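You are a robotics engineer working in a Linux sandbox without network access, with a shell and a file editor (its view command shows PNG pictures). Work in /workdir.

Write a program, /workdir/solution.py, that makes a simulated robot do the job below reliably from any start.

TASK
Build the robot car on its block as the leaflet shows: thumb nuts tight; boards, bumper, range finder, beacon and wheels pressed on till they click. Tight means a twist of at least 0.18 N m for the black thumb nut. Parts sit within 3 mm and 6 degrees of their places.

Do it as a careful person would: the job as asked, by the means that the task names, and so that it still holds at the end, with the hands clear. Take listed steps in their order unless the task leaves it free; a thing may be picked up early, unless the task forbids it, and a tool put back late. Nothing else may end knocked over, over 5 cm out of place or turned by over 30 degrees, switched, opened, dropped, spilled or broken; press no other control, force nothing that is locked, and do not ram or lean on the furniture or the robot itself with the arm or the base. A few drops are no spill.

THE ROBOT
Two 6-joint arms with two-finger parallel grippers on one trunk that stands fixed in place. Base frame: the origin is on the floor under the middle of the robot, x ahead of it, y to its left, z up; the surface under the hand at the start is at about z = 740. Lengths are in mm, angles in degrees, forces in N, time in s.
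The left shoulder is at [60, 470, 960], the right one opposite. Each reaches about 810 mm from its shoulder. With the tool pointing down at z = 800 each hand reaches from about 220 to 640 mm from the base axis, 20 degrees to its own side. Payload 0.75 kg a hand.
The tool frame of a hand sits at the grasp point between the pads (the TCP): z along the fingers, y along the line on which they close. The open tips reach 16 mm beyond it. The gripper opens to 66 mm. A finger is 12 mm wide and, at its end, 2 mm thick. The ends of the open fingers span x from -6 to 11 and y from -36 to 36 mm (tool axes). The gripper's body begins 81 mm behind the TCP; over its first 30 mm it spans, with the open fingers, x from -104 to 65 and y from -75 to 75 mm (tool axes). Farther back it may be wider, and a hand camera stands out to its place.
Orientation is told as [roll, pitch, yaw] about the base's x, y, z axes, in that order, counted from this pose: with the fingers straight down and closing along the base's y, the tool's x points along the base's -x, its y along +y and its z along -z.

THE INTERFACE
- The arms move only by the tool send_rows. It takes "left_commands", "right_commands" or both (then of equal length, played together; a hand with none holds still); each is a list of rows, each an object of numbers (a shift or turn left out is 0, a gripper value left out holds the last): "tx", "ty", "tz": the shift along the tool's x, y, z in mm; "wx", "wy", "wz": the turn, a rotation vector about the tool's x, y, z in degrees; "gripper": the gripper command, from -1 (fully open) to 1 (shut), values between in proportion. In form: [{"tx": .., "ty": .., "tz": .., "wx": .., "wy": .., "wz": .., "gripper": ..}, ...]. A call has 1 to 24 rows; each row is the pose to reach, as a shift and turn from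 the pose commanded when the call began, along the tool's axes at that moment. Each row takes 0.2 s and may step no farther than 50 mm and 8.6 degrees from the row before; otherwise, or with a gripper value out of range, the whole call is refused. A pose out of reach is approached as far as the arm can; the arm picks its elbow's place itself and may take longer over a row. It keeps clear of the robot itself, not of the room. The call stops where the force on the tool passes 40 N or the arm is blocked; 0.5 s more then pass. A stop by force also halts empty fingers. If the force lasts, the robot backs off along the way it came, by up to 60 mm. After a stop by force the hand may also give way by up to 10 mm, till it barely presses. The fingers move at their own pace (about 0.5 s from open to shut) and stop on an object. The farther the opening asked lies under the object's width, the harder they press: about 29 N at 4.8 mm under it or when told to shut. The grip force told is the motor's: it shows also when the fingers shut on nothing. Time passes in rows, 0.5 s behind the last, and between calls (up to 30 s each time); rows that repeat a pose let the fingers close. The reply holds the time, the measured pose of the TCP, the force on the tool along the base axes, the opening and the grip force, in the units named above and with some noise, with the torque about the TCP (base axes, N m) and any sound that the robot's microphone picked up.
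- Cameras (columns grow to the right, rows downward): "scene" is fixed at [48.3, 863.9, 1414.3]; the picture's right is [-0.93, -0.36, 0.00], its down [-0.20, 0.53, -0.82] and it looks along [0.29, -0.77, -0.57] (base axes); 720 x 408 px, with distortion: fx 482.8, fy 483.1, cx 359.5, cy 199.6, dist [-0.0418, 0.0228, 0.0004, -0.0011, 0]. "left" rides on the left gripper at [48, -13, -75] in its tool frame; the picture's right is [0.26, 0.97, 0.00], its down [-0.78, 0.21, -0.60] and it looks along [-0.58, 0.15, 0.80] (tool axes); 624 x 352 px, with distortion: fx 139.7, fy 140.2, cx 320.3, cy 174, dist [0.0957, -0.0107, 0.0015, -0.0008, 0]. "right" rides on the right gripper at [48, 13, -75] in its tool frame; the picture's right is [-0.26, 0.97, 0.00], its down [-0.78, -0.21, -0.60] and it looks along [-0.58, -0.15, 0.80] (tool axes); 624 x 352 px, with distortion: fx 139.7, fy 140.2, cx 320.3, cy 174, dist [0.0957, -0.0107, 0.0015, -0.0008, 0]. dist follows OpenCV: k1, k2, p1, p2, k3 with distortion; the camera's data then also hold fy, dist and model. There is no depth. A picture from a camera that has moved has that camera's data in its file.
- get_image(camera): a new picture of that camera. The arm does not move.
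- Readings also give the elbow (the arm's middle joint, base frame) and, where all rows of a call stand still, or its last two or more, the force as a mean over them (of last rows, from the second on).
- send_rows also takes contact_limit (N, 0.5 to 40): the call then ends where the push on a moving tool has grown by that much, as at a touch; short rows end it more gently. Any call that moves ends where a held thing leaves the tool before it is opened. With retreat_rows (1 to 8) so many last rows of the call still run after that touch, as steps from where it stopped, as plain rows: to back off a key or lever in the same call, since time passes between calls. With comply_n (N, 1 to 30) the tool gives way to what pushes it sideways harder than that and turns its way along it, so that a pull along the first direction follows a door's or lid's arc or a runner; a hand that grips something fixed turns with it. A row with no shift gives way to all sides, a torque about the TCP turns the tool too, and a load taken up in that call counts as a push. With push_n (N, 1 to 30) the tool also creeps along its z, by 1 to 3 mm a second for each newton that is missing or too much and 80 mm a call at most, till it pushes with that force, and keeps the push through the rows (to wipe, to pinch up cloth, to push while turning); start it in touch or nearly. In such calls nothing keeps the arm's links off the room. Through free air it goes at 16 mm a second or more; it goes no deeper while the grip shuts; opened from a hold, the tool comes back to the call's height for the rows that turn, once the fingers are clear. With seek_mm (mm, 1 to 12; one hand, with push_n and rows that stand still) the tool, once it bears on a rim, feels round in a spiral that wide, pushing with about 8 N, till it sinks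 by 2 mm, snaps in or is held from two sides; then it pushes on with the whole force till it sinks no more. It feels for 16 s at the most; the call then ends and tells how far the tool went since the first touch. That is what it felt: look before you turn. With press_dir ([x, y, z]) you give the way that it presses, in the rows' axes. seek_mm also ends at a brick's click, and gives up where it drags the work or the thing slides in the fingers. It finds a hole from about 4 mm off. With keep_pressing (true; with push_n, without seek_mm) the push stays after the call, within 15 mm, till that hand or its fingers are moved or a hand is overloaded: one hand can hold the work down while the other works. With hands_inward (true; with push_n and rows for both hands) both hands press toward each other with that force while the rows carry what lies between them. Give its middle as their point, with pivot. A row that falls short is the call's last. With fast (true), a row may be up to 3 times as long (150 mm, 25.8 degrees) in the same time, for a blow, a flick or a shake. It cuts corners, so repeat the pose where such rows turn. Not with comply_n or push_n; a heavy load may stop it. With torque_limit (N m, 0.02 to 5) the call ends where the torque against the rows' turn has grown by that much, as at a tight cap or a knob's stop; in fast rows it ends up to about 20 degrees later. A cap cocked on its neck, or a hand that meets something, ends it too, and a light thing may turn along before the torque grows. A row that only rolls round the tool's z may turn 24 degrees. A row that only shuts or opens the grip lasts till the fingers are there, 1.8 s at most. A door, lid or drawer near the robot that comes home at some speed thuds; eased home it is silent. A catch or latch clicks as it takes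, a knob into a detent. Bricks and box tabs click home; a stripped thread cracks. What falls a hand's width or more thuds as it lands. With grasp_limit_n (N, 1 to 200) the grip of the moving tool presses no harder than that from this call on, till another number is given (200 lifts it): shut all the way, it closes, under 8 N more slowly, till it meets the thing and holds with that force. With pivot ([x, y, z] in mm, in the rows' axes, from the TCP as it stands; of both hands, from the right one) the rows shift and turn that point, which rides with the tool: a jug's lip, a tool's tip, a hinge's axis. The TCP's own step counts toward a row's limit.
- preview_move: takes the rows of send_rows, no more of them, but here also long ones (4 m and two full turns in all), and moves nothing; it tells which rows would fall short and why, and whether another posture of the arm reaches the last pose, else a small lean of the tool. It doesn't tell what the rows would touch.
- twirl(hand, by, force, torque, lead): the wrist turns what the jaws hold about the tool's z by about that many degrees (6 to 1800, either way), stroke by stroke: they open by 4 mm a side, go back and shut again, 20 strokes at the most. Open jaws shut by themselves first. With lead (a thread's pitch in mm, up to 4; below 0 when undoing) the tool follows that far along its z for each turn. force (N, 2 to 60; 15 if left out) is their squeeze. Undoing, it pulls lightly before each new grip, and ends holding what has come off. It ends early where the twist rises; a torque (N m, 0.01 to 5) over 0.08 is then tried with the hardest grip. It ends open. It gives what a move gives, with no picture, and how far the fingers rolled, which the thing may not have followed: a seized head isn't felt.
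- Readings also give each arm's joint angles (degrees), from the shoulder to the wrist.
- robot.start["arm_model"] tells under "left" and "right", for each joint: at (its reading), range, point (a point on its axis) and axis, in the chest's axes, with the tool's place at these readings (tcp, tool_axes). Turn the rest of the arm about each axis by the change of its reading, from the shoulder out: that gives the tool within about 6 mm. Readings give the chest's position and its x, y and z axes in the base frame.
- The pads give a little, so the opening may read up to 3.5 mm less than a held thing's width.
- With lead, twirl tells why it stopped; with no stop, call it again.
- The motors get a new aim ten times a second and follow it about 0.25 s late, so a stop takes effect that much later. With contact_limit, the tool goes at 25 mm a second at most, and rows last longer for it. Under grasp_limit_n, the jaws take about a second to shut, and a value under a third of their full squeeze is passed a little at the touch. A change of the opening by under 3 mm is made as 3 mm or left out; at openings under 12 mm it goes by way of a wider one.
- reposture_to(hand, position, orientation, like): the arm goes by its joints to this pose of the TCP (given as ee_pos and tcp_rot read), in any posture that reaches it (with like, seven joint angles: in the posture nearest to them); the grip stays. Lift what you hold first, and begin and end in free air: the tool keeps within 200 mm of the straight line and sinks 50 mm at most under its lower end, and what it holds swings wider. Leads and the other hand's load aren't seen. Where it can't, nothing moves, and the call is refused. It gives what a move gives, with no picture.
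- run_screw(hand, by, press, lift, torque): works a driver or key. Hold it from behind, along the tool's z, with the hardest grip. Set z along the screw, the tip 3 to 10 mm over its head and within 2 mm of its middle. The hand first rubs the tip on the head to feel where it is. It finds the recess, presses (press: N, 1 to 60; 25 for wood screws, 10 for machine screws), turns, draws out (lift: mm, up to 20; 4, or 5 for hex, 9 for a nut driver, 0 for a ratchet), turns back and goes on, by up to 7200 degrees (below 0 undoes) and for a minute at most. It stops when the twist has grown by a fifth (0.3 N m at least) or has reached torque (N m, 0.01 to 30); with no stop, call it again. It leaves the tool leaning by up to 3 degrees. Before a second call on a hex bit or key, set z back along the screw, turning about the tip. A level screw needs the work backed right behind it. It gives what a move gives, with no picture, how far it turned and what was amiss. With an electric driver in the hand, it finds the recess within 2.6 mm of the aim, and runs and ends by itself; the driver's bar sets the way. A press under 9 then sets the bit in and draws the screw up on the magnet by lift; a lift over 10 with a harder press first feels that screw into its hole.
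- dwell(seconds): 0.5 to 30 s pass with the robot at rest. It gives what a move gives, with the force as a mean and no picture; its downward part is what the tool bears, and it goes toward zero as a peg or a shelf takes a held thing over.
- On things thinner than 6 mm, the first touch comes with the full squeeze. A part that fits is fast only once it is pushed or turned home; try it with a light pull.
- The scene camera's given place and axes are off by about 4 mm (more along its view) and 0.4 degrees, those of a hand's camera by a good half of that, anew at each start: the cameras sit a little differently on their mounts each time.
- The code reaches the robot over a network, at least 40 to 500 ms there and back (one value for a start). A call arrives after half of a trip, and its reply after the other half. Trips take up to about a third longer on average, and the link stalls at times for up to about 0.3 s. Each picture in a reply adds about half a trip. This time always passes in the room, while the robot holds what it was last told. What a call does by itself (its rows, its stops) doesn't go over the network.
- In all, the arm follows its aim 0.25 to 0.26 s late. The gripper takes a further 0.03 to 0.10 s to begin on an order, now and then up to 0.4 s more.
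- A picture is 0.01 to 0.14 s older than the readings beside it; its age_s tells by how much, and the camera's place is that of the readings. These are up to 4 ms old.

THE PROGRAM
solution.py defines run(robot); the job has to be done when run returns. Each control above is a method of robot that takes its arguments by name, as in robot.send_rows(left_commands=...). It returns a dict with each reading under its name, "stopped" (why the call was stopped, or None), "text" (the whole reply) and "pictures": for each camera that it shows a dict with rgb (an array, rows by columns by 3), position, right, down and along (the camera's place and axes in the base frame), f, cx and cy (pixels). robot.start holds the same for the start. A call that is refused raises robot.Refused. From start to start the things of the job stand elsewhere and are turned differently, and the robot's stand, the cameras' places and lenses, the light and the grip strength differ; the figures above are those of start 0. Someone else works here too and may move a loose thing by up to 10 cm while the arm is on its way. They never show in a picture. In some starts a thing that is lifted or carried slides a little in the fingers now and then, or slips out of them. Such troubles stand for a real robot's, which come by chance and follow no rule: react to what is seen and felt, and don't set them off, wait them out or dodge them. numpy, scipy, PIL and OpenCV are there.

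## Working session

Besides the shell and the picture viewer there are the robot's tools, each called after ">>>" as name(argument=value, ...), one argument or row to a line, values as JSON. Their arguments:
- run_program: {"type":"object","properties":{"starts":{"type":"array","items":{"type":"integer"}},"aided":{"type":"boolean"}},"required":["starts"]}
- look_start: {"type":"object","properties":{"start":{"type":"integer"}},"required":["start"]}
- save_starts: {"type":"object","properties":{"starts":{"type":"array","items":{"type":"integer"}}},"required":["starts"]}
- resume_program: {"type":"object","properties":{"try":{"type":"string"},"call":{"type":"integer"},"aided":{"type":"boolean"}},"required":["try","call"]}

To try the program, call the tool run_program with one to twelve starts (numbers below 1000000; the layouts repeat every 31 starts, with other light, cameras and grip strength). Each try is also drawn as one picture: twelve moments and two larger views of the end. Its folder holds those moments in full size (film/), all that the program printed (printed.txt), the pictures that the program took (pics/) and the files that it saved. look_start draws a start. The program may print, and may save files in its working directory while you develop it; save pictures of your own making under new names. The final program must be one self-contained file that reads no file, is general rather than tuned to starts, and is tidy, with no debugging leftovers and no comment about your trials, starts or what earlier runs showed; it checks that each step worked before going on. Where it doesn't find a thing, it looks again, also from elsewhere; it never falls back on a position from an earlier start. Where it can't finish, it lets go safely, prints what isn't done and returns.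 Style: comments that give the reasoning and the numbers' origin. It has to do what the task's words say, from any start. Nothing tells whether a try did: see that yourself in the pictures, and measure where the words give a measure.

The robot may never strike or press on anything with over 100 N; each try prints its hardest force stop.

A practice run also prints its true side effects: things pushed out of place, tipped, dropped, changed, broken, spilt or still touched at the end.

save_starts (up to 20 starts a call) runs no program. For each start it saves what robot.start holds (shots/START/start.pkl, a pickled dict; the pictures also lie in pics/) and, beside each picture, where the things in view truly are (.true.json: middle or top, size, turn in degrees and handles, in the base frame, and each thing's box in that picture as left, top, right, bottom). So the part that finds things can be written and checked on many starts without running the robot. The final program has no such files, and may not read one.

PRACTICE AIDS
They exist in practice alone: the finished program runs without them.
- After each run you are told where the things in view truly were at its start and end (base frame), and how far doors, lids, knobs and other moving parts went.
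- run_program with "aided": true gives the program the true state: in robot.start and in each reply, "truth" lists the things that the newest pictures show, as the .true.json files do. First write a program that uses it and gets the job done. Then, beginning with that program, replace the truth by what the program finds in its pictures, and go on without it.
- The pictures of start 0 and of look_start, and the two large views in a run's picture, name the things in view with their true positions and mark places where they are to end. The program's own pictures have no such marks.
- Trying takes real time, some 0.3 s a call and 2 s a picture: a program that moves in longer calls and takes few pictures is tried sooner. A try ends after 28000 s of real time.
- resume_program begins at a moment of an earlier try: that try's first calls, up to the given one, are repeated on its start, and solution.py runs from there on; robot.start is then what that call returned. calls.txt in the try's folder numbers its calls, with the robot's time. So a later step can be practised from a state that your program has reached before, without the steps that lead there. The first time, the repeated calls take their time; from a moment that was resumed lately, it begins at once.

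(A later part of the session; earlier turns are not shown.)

```bash
cd /workdir && wc -l src/*.py && cat src/j_build.py
```

```text
   170 src/a_geometry.py
   227 src/b_models.py
   272 src/c_vision.py
   222 src/d_search.py
   303 src/e_arm.py
   192 src/f_kit.py
   228 src/g_bench.py
   231 src/h_plan.py
   403 src/i_move.py
   393 src/j_build.py
  2641 total


# ----------------------------------------------------------------------------------------------
# Building.
# ----------------------------------------------------------------------------------------------

# A part goes in from about 1 mm off, and the arm scatters by half of that.
# The third number turns it, by so many mm at its ends.
PECKS = [(0, 0, 0), (0, 0, 0), *[(*p, 0) for p in circle((0, 0), 1.1, 6)[[0, 3, 1, 4, 2, 5]]], (0, 0, 1), (0, 0, -1),
         *[(*p, k % 3 - 1) for k, p in enumerate(circle((0, 0), 2.1, 11)[np.arange(11) * 4 % 11])]]
TIGHT = 0.18            # N m, from the task
MOST_TILT = 4.0         # degrees at which a part still goes into guides that leave it 2 mm
MOST_STEPS, MOST_TROUBLES = 32, 8             # for one part


def tilted(T, angle):
    return [pose(T[:3, 3], turn((x, y, 0)) @ T[:3, :3]) for x, y in circle((0, 0), angle, 8)]


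class Builder(Handler):
    """Takes the parts in order, fits each in its own way and checks it."""

    def __init__(self, robot):
        super().__init__(robot)
        self.done, self.leg, self.leadings_left = [], None, 10

    def seat(self, part):
        """What goes on the deck goes where the deck really is."""
        on_deck = self.deck.fitted and part.seat[2, 3] == DECK_TOP and not part.thread
        return (self.deck.world() @ inverse(self.deck.seat) if on_deck else self.chassis.T) @ part.seat

    def next_leg(self, part):
        """If a loose part leaves no room for a grip, that part is taken out of the way first."""
        seats, obstacles = part.twins(self.seat(part)), self.obstacles(part)
        loose = [p for p in self.parts if p in obstacles and not p.fitted]
        for goals in (seats, [T for seat in seats for T in tilted(seat, MOST_TILT)]):
            if leg := plan(self.arms, part, goals, obstacles):
                return leg
            if wish := plan(self.arms, part, goals, [node for node in obstacles if node not in loose]):
                for other in loose:
                    if np.isinf(crowding(part, wish.start, wish.grip, False, [other])):
                        if leg := plan(self.arms, other, [], self.obstacles(other)):
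                            return leg
        raise Failed(f"no hand has the reach and the room for the {part.name}")

    def install(self, part):
        """After any trouble the hand is freed and the part looked for anew."""
        handled, troubles = part, 0
        for _ in range(MOST_STEPS):
            self.leg = None
            try:
                if not (handled.found and part.found):
                    self.recover(part if handled.found else handled)
                    continue
                self.reseat()
                if part.axis[1] and not part.votes:
                    self.face_out(part)
                leg = self.leg = self.next_leg(part)
                handled = leg.part
                note("leg", handled.name, leg.arm.side, leg.cost, leg.last, "lean", [round(np.degrees(np.arccos(-(T @ leg.grip.T)[2, 2].clip(-1, 1)))) for T in (leg.start, leg.end)], apply(leg.grip.T, PINCH), "slant", leg.grip.slant, "ROUGH" * leg.grip.rough)
                if self.approach(leg):
                    self.pick(leg.arm, leg.part, leg.grip)
                    if leg.last:
                        return self.insert(leg.arm, part, part.twin(self.seat(part), leg.end))
                    self.set_down(leg.arm, leg.end)
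            except Failed as trouble:
                print(f"Trouble: {trouble}.")
                note("TROUBLE", trouble)
                if self.leg and self.leg.arm.held and self.leg.arm.width > 5:      # it didn't go in, held like that
                    handled.distrust(self.leg.grip)
                if self.leg:
                    self.withdraw(self.leg)
                handled.found, troubles = False, troubles + (1 if self.leg else 3)      # a search is thorough
                if troubles >= MOST_TROUBLES:
                    break
        raise Failed(f"the {part.name} couldn't be fitted")

    def recover(self, part):
        """Find a part again, and then whatever that search has shown to be gone."""
        others = [other for other in self.parts if other.found]
        try:
            self.look_for(part)
        finally:
            self.round_up(others)

    def look_at_car(self):
        self.follow_chassis(self.glances(self.round_about(self.chassis.centre() + Z * 30, 110, (-120, 0, 120))))

    def reseat(self):
        """Lead the car back between the block's lips, by the stud or nut at the end that is farther out.
        Where there is no room for that any more, it is built where it lies."""
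        def out(nut):
            return norm((self.chassis.T - self.block.T) @ (*nut.seat[:2, 3], 0, 1))

        nuts = [part for part in self.parts if part.thread]
        while self.leadings_left and out(nut := max(nuts, key=out)) > 2:
            self.leadings_left -= 1
            if way := stroke(self.arms, nut, self.seat(nut), self.obstacles(nut)):
                arm, grip, yaws = way
                height = nut.T[2, 3] if nut.fitted else DECK_TOP - 3
                self.lead_back(arm, flat(*nut.seat[:2, 3], height, np.median(yaws)) @ grip.T, grip.width + NUT_PLAY)
                self.look_at_car()

    def lead_back(self, arm, handle, opening):
        """The car's friction holds the soft arm back, so it aims on by what is missing."""
        self.use(arm)
        self.travel(arm, backed(self.chassis.T @ handle, STANDOFF), opening)
        arm.settle(self.chassis.T @ handle, (1.2, 1.2, 1.5), PINCH, 3)
        arm.grip(0)
        aim = goal = self.block.T @ handle
        for _ in range(3):
            arm.follow(arm.line(aim), 0.15, free=False)
            note("leading", arm.width, arm.miss(goal, PINCH))
            aim = shifted(aim, arm.miss(goal, PINCH) * (0.7, 0.7, 0))
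        self.let_go(arm, opening)

    def withdraw(self, leg):
        """Free the hand: a part that it still holds goes back to where it was taken from, unless it is caught."""
        arm, part = leg.arm, leg.arm.held
        if part and arm.width > 5:
            try:
                self.draw_out(arm, part.out * (part.entry + HOVER), 0.25)
                return self.set_down(arm, leg.start)
            except Failed as trouble:
                print(f"Trouble: {trouble}.")
                note("TROUBLE in withdrawing", trouble)
        self.let_go(arm, max(arm.width + RELEASE, leg.grip.opening))

    def pecks(self, arm, seat, mouth=(0, 0, 0)):
        """Lower the held part again and again, each time a little beside, and yield where its mouth
        has got to. Sliding it about on the rim instead would drag the chassis along."""
        part = arm.held
        axes, entry = np.c_[X, np.cross(part.out, X), part.out], part.entry

        def above(height, x=0.0, y=0.0, twist=0.0):
            yaw = np.degrees(twist / part.reach) * bool(part.period)
            return self.holding(arm, shifted(seat @ flat(0, 0, 0, yaw), axes @ (x, y, height)))

        def off():
            return (apply(part.world(), mouth) - apply(seat, mouth)) @ axes

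        self.travel(arm, above(entry + HOVER))
        self.watch(arm, 0.4)
        for count, beside in enumerate(PECKS):
            if not self.has_room(arm, shifted(seat, part.out * 3)):
                raise Failed(f"the {part.name} has slid too far in the jaws")
            self.go(arm, above(entry + 5, *beside), 0.25)
            if count % 3 == 0:
                self.watch(arm, 0.4)
            self.go(arm, above(max(entry - 9, -2), *beside), 0.1, free=False)
            note("peck", np.array(beside), off())
            yield off()
            self.go(arm, above(entry + 10, *off()[:2], beside[2]), free=False)
        raise Failed(f"the {part.name} doesn't go in")

    def insert(self, arm, part, seat):
        """Only at the very end of the arm's reach does a part go in tilted."""
        goal = max([seat] + tilted(seat, MOST_TILT / 2) + tilted(seat, MOST_TILT),
                   key=lambda T: min(arm.slack(self.holding(arm, shifted(T, -Z * 2))), 1.2))
        note("TILTED", turn_of(goal @ inverse(seat)), arm.slack(self.holding(arm, shifted(goal, -Z * 2)))) if goal is not seat else None
        (self.hinge if part is self.deck else self.click_in if part.push else self.lower_in)(arm, goal)
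        wide = np.vstack([apply(backed(arm.tool.T, by), hand_points(part.grip.opening)[0]) for by in (0, 20, STANDOFF)])
        spare = np.inf if clearance(self.obstacles(part), wide) > 3 else RELEASE
        self.let_go(arm, min(part.grip.opening, part.grip.width + spare), self.chassis)
        self.verify(arm, part, shifted(seat, Z * part.thread))

    def lower_in(self, arm, seat):
        """Heights are known to 2.5 mm or so; a part is in once it is 4 mm under the rim. Far down a stud
        it would jam if it were pulled up again, while it slides the rest of the way once it is let go."""
        part = arm.held
        for off in self.pecks(arm, seat):
            if off[2] < max(part.entry - 4, part.thread + 3.5):
                for _ in range(2):
                    self.go(arm, self.holding(arm, shifted(seat, (*off[:2], part.thread - 3))), 0.2, free=False)
                    height = part.world()[2, 3] - seat[2, 3]
                    note("lowered", height)
                    if height < part.thread + 4:
                        return
                    if height > part.entry - 8:
                        break
                else:
                    return

    def click_in(self, arm, seat):
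        """The guides are too low to tell their rim from the catch for sure, but the click tells.
        The part is pressed where it lands lower than it has so far, and now and then in any case."""
        part, clicks, rim, presses = arm.held, arm.clicks, arm.held.entry + 0.3, 0
        try:
            for count, off in enumerate(self.pecks(arm, seat)):
                if arm.clicks == clicks and (off[2] < rim - 1.3 or count % 4 == 3):
                    self.press(arm, part.centre(), -part.out, part.push)
                    rim, presses = min(rim, off[2] + 0.6), presses + 1
                    if presses == 4:              # a new grip is more promising than a fifth push
                        raise Failed(f"the {part.name} doesn't click")
                    if arm.clicks == clicks:      # the push may have turned it in the jaws
                        self.watch(arm)
                if arm.clicks > clicks:
                    return
        except Failed:
            if arm.clicks == clicks:              # what has clicked must never be pulled at
                raise

    def press(self, arm, point, way, most):
        """Push ever harder till something clicks, then ease off."""
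        start, goal, clicks = arm.q.copy(), arm.q.copy(), arm.clicks
        for force in range(9, most + 1, 4):
            last, goal = goal, start + arm.bearing(start, point, way * force)
            stopped = arm.follow([last, goal], 0.3, free=False)
            note("press", force, arm.clicks - clicks, stopped and stopped[:60], arm.reply[arm.side + "_contact_force"])
            if stopped:                       # the robot has eased off by itself
                return
            if arm.clicks > clicks:
                break
        arm.relax()

    def hinge(self, arm, seat):
        """Thread the deck on the front stud with its rear end up, then swing that down on the other."""
        deck, front = arm.held, seat @ flat(-75, 0, 0)

        def swung(rear_up, beside=0.0):
            return front @ step((0, 0, 0, 0, -np.degrees(rear_up / 150), np.degrees(beside / 150))) @ flat(75, 0, 0)

        def over(x):
            """Where the hole at x is; the deck may tip in the jaws, so this takes a look."""
            self.watch(arm)
            note("hole", x, apply(inverse(seat) @ deck.world(), (x, 0, 0)))
            return apply(inverse(seat) @ deck.world(), (x, 0, 0))

        off = next(off for off in self.pecks(arm, swung(10), (-75, 0, 0))
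                   if off[2] < deck.entry - 4 and over(-75)[2] < deck.entry - 3)
        off, drift = np.r_[off[:2] / 3, deck.entry - 7], 0.0      # most of that is the hole's play, not an error
        for beside in (0, 0, 0, 1.2, -1.2, 2.4, -2.4):
            self.go(arm, self.holding(arm, shifted(swung(12, beside - drift), off)), 0.2, free=False)
            self.go(arm, self.holding(arm, shifted(swung(1, beside - drift), off)), 0.1, free=False)
            if (hole := over(75))[2] < deck.entry - 2.5:
                return self.go(arm, self.holding(arm, shifted(seat, (*off[:2], -2.5))), 0.2, free=False)
            drift += 0.7 * (hole[1] - off[1] - beside)      # a hole that misses glides off to that side
        raise Failed("the deck doesn't go on the rear stud")

    def verify(self, arm, part, seat):
        """A part is in its seat if it has clicked, or unless it clearly shows to be raised or turned.
        One picture can mislead along its view, so a doubt is settled from round about."""
        def misfit(views, nodes):
            part.T = home
            part.expect(IN_SEAT, pose(part.centre()))
            seated = fit(views, nodes, [part], [part])[part][0]
            part.T = released
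            elsewhere = self.jostle(part, views, nodes)
            shift = part.centre() - apply(seat, part.middle)
            yaw = np.radians(turn_of(inverse(seat) @ part.world())[2]) * bool(part.period)
            note("placed", part.name, seated, "else", elsewhere, shift, np.degrees(yaw))
            return clearly_better(elsewhere, max(seated, 0.75 * AGREES)) * max(shift[2], abs(yaw) * part.reach)

        seat = inverse(self.chassis.T) @ part.twin(seat, part.world())
        view, released, part.T = arm.view(), part.T, seat
        if self.sight_car(arm, view) < 0.75 * AGREES:
            note("CAR?", self.sight_car(arm, view))
            self.look_at_car()
            view = arm.view()
        seat = self.chassis.T @ seat
        part.expect(IN_SEAT, pose(part.centre()))
        self.inspect(arm, part, view=view)
        home = part.T
        if not part.push and misfit([view], self.scene(arm, part)) > 2.5:
            if (off := misfit([e.view for e in self.close_looks(part, part.centre())], self.with_last(part))) > 2.5:
                raise Failed(f"the {part.name} sits {off:.0f} mm high or askew")
        part.T, part.fitted = home, True

    def tighten(self, nut):
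        """Whether a nut has gone down only shows from the side."""
        way = stroke(self.arms, nut, self.seat(nut), self.obstacles(nut))
        if way is None:
            raise Failed(f"no hand has room to turn the {nut.name}")
        arm, grip, yaws = way
        for _ in range(4):
            try:
                self.screw(nut, arm, grip, yaws)
                for T in itertools.islice(self.viewpoints(arm, nut.centre(), 60, (0, 40, -40), 40), 1):
                    self.travel(arm, T)
                return self.verify(arm, nut, self.seat(nut))
            except Failed as trouble:
                print(f"Trouble: {trouble}.")
                note("TROUBLE", trouble)
                self.let_go(arm, grip.width + 14)
        raise Failed(f"the {nut.name} isn't tight")

    def screw(self, nut, arm, grip, yaws):
        """Run a nut down stroke by stroke, counting its turns, then turn on till the jaws slip, which they
        do at 0.4 N m or so."""
        seat, opening, longest = self.seat(nut), grip.width + NUT_PLAY, yaws[0] - yaws[-1]

        def height():
            return nut.T[2, 3] - DECK_TOP

        def sink(by):
            nut.T = shifted(nut.seat, Z * np.clip(height() - by, 0, nut.thread))

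        def tools(span):
            """Aimed 1 mm low, so that the hand never lifts the car by the nut."""
            return np.array([seat @ flat(0, 0, height() - 1, yaw) @ grip.T for yaw in yaws if yaw <= yaws[-1] + span])

        def swing(span, width, pieces=1, **options):
            """Go back with open jaws, then clockwise. Returns the torque read after each piece."""
            path, twists = arm.joints(tools(span)), []
            back = arm.joints(tools(longest))[::-1]
            back = back[np.abs(back - arm.q).sum(1).argmin():len(path)]
            self.check(arm, arm.follow(np.vstack([arm.q, back[1:], path[0]]), width=opening))
            for piece in np.array_split(path[1:], pieces):
                stopped = arm.follow(np.vstack([arm.q, piece]), width=width, free=False, **options)
                twists.append(np.nan if stopped else arm.reply[arm.side + "_wrist_torque"][2])
            note(span, stopped and stopped[:70], height(), arm.width, np.array(twists), arm.miss(tools(span)[-1], PINCH))
            if arm.width < grip.width - 4:
                raise Failed(f"the jaws missed the {nut.name}")
            return np.array(twists)

        sink(0)
        note("stroke", arm.side, np.degrees(np.arccos(-grip.T[2, 2])), yaws[0], yaws[-1], height())
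        self.use(arm)
        self.travel(arm, backed(tools(0)[0], STANDOFF), opening)
        self.sight_car(arm, arm.view())
        arm.settle(tools(0)[0], (1.2, 1.2, 1.5), PINCH, 3)
        count = 0
        while height() > 0.4:
            # In a long stroke the jaws would walk off a tight nut, so the last turns stop at a rising twist.
            span, count = min(longest, max(height() * 360 - 100, 36)), count + 1
            if np.isnan(swing(span, 0, **({"torque_limit": 0.15} if height() < 2.5 else {}))[0]):
                break
            sink(span / 360)
            if count % (1 + 280 // longest) == 0:
                self.sight_car(arm, arm.view())
        # The torque that is read holds the joints' friction; strokes with open jaws tell how much at most.
        # The knurl makes the jaws' hold rise and fall every 30 degrees, so it is read thrice a stroke.
        friction, twists = np.nanmax([0, *swing(36, opening, 3), *swing(36, opening, 3)]), [0, 0, 0]
        while len(twists) < 1100 // min(longest, 36) and sorted(twists)[-3] < 1.5 * TIGHT:
            twists.append(np.nan_to_num(swing(36, 0, 3) - friction).max())
            sink(min(longest, 36) / 360)
        note("twists", np.array(twists))
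        self.let_go(arm, opening)
        if sorted(twists)[-2] < TIGHT:
            raise Failed(f"the {nut.name} didn't get tight")
        print(f"The {nut.name} took a twist of {sorted(twists)[-2]:.2f} N m.")

    def review(self):
        """Look at both ends of the finished car from both sides. Returns the outer parts that never show."""
        outside = [part for part in self.parts if part.seat[2, 3] > 30 or "wheel" in part.name or part.name == "bumper"]
        best = dict.fromkeys(outside, 0.0)
        for arm, end in itertools.product(self.arms, (-90, 40)):
            self.use(arm)
            for T in itertools.islice(self.viewpoints(arm, self.deck.centre() + X * end, 150, (0, 30, -30), 35), 1):
                self.travel(arm, T, FULLY_OPEN)
                seen = arm.sight(arm.view(), self.known() + arm.fingers, [], self.car())
                best = {part: max(best[part], seen[part][0]) for part in outside}
        note("review", {part.name: round(agreement, 2) for part, agreement in best.items()})
        return [part for part in outside if best[part] < AGREES / 2]

    def build(self):
        self.find_all(self.survey())
        self.round_up(self.parts)
        checkpoint(self, "found")  # dev
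        self.assemble()  # dev

    def assemble(self):  # dev
        for part in self.parts:
            if part.fitted: continue  # dev
            self.install(part)
            if part.thread:
                self.tighten(part)
            self.done.append(part)
            checkpoint(self, part.name)  # dev
        for part in self.review():
            self.done.remove(part)

    def rest(self):
        """Put down what a hand still holds, and take both hands away from the car, first aside and then up."""
        for arm in self.arms:
            with contextlib.suppress(Failed):
                if arm.held:
                    self.withdraw(self.leg)
                self.travel(arm, station(arm.side, *PARKED), FULLY_OPEN)
        for arm in self.arms:
            with contextlib.suppress(Failed):
                self.travel(arm, station(arm.side, *AT_EASE))


def run(robot):
    builder = Builder(robot)
    try:
        builder.build()
    except Exception as trouble:              # whatever it is, the hands have to let go safely
        print(f"Stopped: {trouble}.")
    builder.rest()
    missing = [part.name for part in builder.parts if part not in builder.done]
    print("Not done: " + ", ".join(missing) + "." if missing else "The car is built.")
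```

```bash
cd /workdir && cat src/g_bench.py
```

```text
# ----------------------------------------------------------------------------------------------
# The bench: calibrating both arms on the chassis and finding the parts.
# ----------------------------------------------------------------------------------------------

# Poses of the right hand as (place, lean, spin); the left hand mirrors them. From the overview the
# middle of the table shows clear of the fingers; the survey's views together cover its own half.
PARKED = ((280, -470, 1000), 0, 0)
AT_EASE = ((300, -230, 1030), 0, 0)
OVERVIEW = ((400, -110, 975), 28, -55)
SURVEY = (((520, -200, 930), 0, -120), ((440, -440, 930), 0, -100), ((300, -220, 930), 0, 0),
          ((280, -120, 930), 0, 60), ((560, -80, 930), 35, 120), ((600, -360, 930), 35, 120),
          ((440, -400, 930), 20, 120))
TABLE_AREA = (200, 800), (-580, 580)       # y from the chassis, which stands in the table's middle
AGREES = 0.2            # edges of the right model agree by 0.3 to 0.8, those of a wrong one by about 0.1
ON_TABLE = (6, 6, 0.3, 0.2, 0.2, 8)        # how a thing found on the table may be off: in x, y and yaw


def station(side, place, lean, spin):
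    mirror = 1 if side == "right" else -1
    return leaning(side, np.multiply(place, (1, mirror, 1)), lean, spin * mirror)


class Bench:
    """What is known of the room. Its frame is the base's as the first arm reads it over the chassis."""

    def __init__(self, robot):
        self.arms = [Arm(robot, side) for side in ("right", "left")]
        self.table = Node("table", np.eye(4), [box((190, 920), (-620, 620), (700, TABLE_TOP), TABLE)])
        self.chassis = Node("chassis", np.eye(4), chassis_model())
        self.block = Node("block", np.eye(4), block_model())
        self.studs = Node("studs", np.eye(4), stud_model(), self.chassis)
        self.leaflet = Node("leaflet", np.eye(4), leaflet_model())
        self.fixed = [self.table]
        self.unseen = [Node("shanks", np.eye(4), [rod((s * 75, 0), 3.1, (0, 44), LIGHT) for s in SIDES], self.chassis)]
        self.parts = kit()
        self.deck, self.stand = self.part("deck"), Node("stand", np.eye(4), stand_model())
        self.breadboard = self.part("breadboard")

    def part(self, name):
        return next(p for p in self.parts if p.name == name)

    def known(self):
        return self.fixed + [p for p in self.parts if p.found]

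    def with_last(self, node):
        """What is known, with this last: where it touches something, the edge then counts as its own."""
        return [other for other in self.known() if other is not node] + [node]

    def car(self):
        return [self.block, self.chassis] + [p for p in self.parts if p.fitted]

    def viewpoints(self, arm, target, away, spins, least_lean=0, beside=0):
        """For each spin the most upright pose, if any, from which the target shows just clear of the
        fingertips; it is farther away where there is no room. From beside it, the views differ more."""
        points = hand_points(FULLY_OPEN)[0]
        for spin in spins:
            for lean, farther in sorted(itertools.product(range(least_lean, 60, 5), (0, 30, 60)), key=sum):
                R = leaning(arm.side, target, lean, spin)[:3, :3]
                T = pose(target - R @ (35, -np.sign(arm.camera.T[1, 3]) * beside, away + farther), R)
                if (arm.slack(T) > 5.5 and arm.over_platform(arm.joints(T), points) > 10
                        and clearance(self.known(), apply(T, points)) > 12):
                    yield T
                    break

    def adapt(self, arm, picture):
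        """Learn a camera's colour cast from the table, and its mount and blur from the fingers."""
        e = Evidence(arm.view(picture), [self.table], arm.fingers)
        index, shows = e.pixels(apply(inverse(e.view.camera.T), lattice((300, 640), (-400, 400), 10) + Z * TABLE_TOP))
        arm.balance = arm.balance * TABLE / np.median(e.view.image.reshape(-1, 3)[index[shows]], 0)
        view = arm.view(picture)
        arm.camera.expect((4, 4, 6, 0.05, 0.05, 0.05))
        mounts = grid(evenly(6, 2), evenly(6, 2), evenly(12, 2), [0], [0], [0])      # thrice the error that is told
        snap(view, arm.fingers, arm.fingers, arm.camera, mounts, 24)
        fit([view], arm.fingers, [arm.camera], arm.fingers, (12, 8, 5, 3))

        def likeness(blur):
            view.blur = blur
            best = np.sort(Edges(view, arm.fingers, arm.fingers, 2).correlation.max(1))
            return best[-len(best) // 3:].mean()

        arm.blur = max((0.7, 0.9, 1.2, 1.5, 1.9), key=likeness)

    def sight_car(self, arm, view, reaches=(6, 3), guess=None):
        return self.pooled(arm.sight(view, self.known() + arm.fingers, [], self.car(), reaches, guess))

    def pooled(self, agreement):
        """How well the car agrees as a whole, leaving out its block."""
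        shares, counts = np.transpose([agreement[node] for node in self.car()[1:]])
        return shares @ counts / (counts.sum() + 10)

    def calibrate(self, arm):
        """Find the chassis, then look at it in different postures to part the joints' offsets."""
        place, lean, spin = OVERVIEW
        for shift in ((0, 0, 0), (-40, 30, 20), (40, -30, 0)):
            arm.follow(arm.arc(station(arm.side, np.add(place, shift), lean, spin)), width=FULLY_OPEN)
            picture = arm.look()
            self.adapt(arm, picture)
            view = arm.view(picture)
            _, T = search([Evidence(view, [self.table], arm.fingers)], surface(self.chassis.solids, 300),
                          [flat(0, 0, CHASSIS_TOP)], range(-12, 13, 6), lattice((420, 640), (-170, 170), 6))
            if T is None:
                continue
            if self.chassis not in self.fixed:
                self.block.T, self.chassis.T, self.table.T = flat(*T[:3, 3]), flat(*T[:3, 3]), flat(0, T[1, 3], 0)
                self.fixed += [self.block, self.chassis, self.studs]
            # First by its outline alone: from far off, one guide would be taken for the next.
            outline = [self.block, Node("plate", np.eye(4), self.chassis.solids[:2], self.chassis)]
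            arm.sight(view, [self.table] + outline + arm.fingers, [], outline, (20, 20, 14, 10, 6),
                      self.chassis.T @ inverse(T) @ arm.tool.T)
            arm.covariance = np.diag(arm.UNKNOWN ** 2)      # that step was too long to be linear
            agreement = self.sight_car(arm, view, (6, 4, 3))
            note("chassis", arm.side, step_of(T), agreement, arm.error[:9], arm.blur)
            if agreement > 0.25:
                break
            arm.forget()
        else:
            raise Failed("the chassis wasn't found")
        if arm is self.arms[0]:                # the search's coarse place needn't stay in the frame
            self.block.T = self.chassis.T = shifted(self.chassis.T, -arm.error[6:9] * (1, 1, 0))
            arm.error[6:8] = 0
            arm.stand(arm.q, arm.width)
        evidence = [Evidence(view, self.known(), arm.fingers)]
        across = wrap(heading(self.chassis.T[:3, 3] - SHOULDERS[arm.side]) + 90, 180)
        return evidence + [self.glance(arm, T, (10, 6, 3))
                           for T in self.viewpoints(arm, self.chassis.T[:3, 3], 130, (-across, 180 - across))]

    def glance(self, arm, T=None, reaches=(5, 3)):
        if T is not None:
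            arm.follow(arm.arc(T), width=FULLY_OPEN)
        view = arm.view()
        self.sight_car(arm, view, reaches)
        return Evidence(view, self.known(), arm.fingers)

    def park(self, arm):
        arm.follow(arm.arc(station(arm.side, *PARKED)))

    def survey(self):
        evidence = []
        for arm in self.arms:
            arm.anchor()
        self.park(self.arms[1])
        for arm in self.arms:
            evidence += self.calibrate(arm)
            evidence += [self.glance(arm, station(arm.side, *s)) for s in SURVEY]
            self.park(arm)
        return evidence

    def fit_on_table(self, node, T, evidence, reaches=(5, 3), count=3):
        """Put a thing where a search saw it and fit it to the nearest pictures that show it."""
        node.T, node.parent = T, None
        node.expect(ON_TABLE, pose(node.centre()))
        return fit(showing(node, evidence)[:count], self.with_last(node), [node], [node], reaches)[node][0]

    def explain(self, node, evidence):
        for e in evidence:
            e.explain(self.known(), e.view.window([node], 4))

    def find_leaflet(self, evidence):
        """Its lower edge is a line with bare table before it and at its ends, and none behind it."""
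        cells = lattice((540, 900), (-540, 540), 6)
        odd = oddness(evidence, cells + Z * (TABLE_TOP + 2)).reshape(61, -1)
        behind = lattice((6, 30), (-204, 204), 12)
        bare = np.vstack([lattice((-18, -6), (-204, 204), 12), lattice((0, 12), (-246, -222), 6),
                          lattice((0, 12), (222, 246), 6)])
        shifts, best = lattice((620, 800), (-240, 240), 6), (0.3, None)
        for yaw in range(-24, 25, 2):
            at = [((shifts[:, None] + apply(flat(0, 0, 0, yaw), p) - cells[0]) / 6 + 0.5).astype(int)
                  for p in (behind, bare)]
            inside, outside = (odd[i[..., 0].clip(0, 60), i[..., 1]].mean(1) for i in at)
            k = (inside - outside).argmax()
            best = max(best, (inside[k] - outside[k], flat(*shifts[k, :2], TABLE_TOP, yaw)), key=lambda b: b[0])
        if best[1] is not None:
            self.fit_on_table(self.leaflet, best[1], evidence, (10, 6, 4), 5)
            note("leaflet", best[0], step_of(best[1]), step_of(self.leaflet.T))
            self.fixed.append(self.leaflet)
            self.explain(self.leaflet, evidence)

    def guess(self, part, evidence, shifts, R):
        """Search for a part that lies turned by R; returns its score and pose."""
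        period = part.period if abs((R @ part.axis)[2]) > 0.9 else 360
        return search(evidence, part.skin, [part.resting(R)], range(0, period or 1, 15), shifts)

    def judge(self, part, T, evidence):
        """Fit a guess, and the same turned end for end. Returns the better one's agreement and pose.

        A wheel or the breadboard looks alike both ways from afar, so it is taken to face as it did.
        """
        faced, middle, fits = part.T[:3, :3] @ Y, pose(apply(T, part.middle)), []
        for start in (T, middle @ flat(0, 0, 0, 180) @ inverse(middle) @ T):
            if (part.axis[2] and part is not self.breadboard) or start[:3, 1] @ faced > -0.01 or abs(start[2, 1]) > 0.7:
                fits.append((self.fit_on_table(part, start, evidence), part.T))
        return max(fits, key=lambda f: f[0])

    def find_all(self, evidence):
        """What explains the most comes first, so that no small part is seen in a corner of a big one."""
        self.find_leaflet(evidence)
        shifts = {part: lattice(*TABLE_AREA, 5) + Y * self.chassis.T[1, 3] for part in self.parts}
        shifts[self.deck] -= Z * self.stand.low[2]
        guesses, tries = {}, dict.fromkeys(self.parts, 4)
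        while wanted := [p for p in self.parts if not p.found and tries[p]]:
            for part in wanted:
                if part not in guesses:
                    guesses[part] = self.guess(part, evidence, shifts[part], part.lying)
            part = max(wanted, key=lambda p: (guesses[p][0] - 0.15) * p.size)
            _, T = guesses.pop(part)
            if T is None:
                tries[part] = 0
                continue
            tries[part] -= 1
            part.T = np.eye(4)
            agreement, part.T = self.judge(part, T, evidence)
            note("find", part.name, agreement, part.centre().round(), round(heading(part.T[:3, 0])))
            if agreement > AGREES:
                part.found = True
                self.explain(part, evidence)
                guesses = {p: g for p, g in guesses.items() if g[1] is None
                           or norm(apply(g[1], p.middle) - part.centre()) > (p.size + part.size) / 2}
            else:
                shifts[part] = shifts[part][np.linalg.norm((shifts[part] - apply(T, part.middle))[:, :2], axis=1) > 20]
        for kind in ("motor", "wheel"):                       # of a pair, each lies on its own side
            left, right = self.part("left " + kind), self.part("right " + kind)
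            if left.found and right.found and left.centre()[1] < right.centre()[1]:
                left.T, right.T = right.T, left.T
        if self.deck.found:
            self.stand.T = self.deck.T.copy()
            self.fixed.append(self.stand)
```

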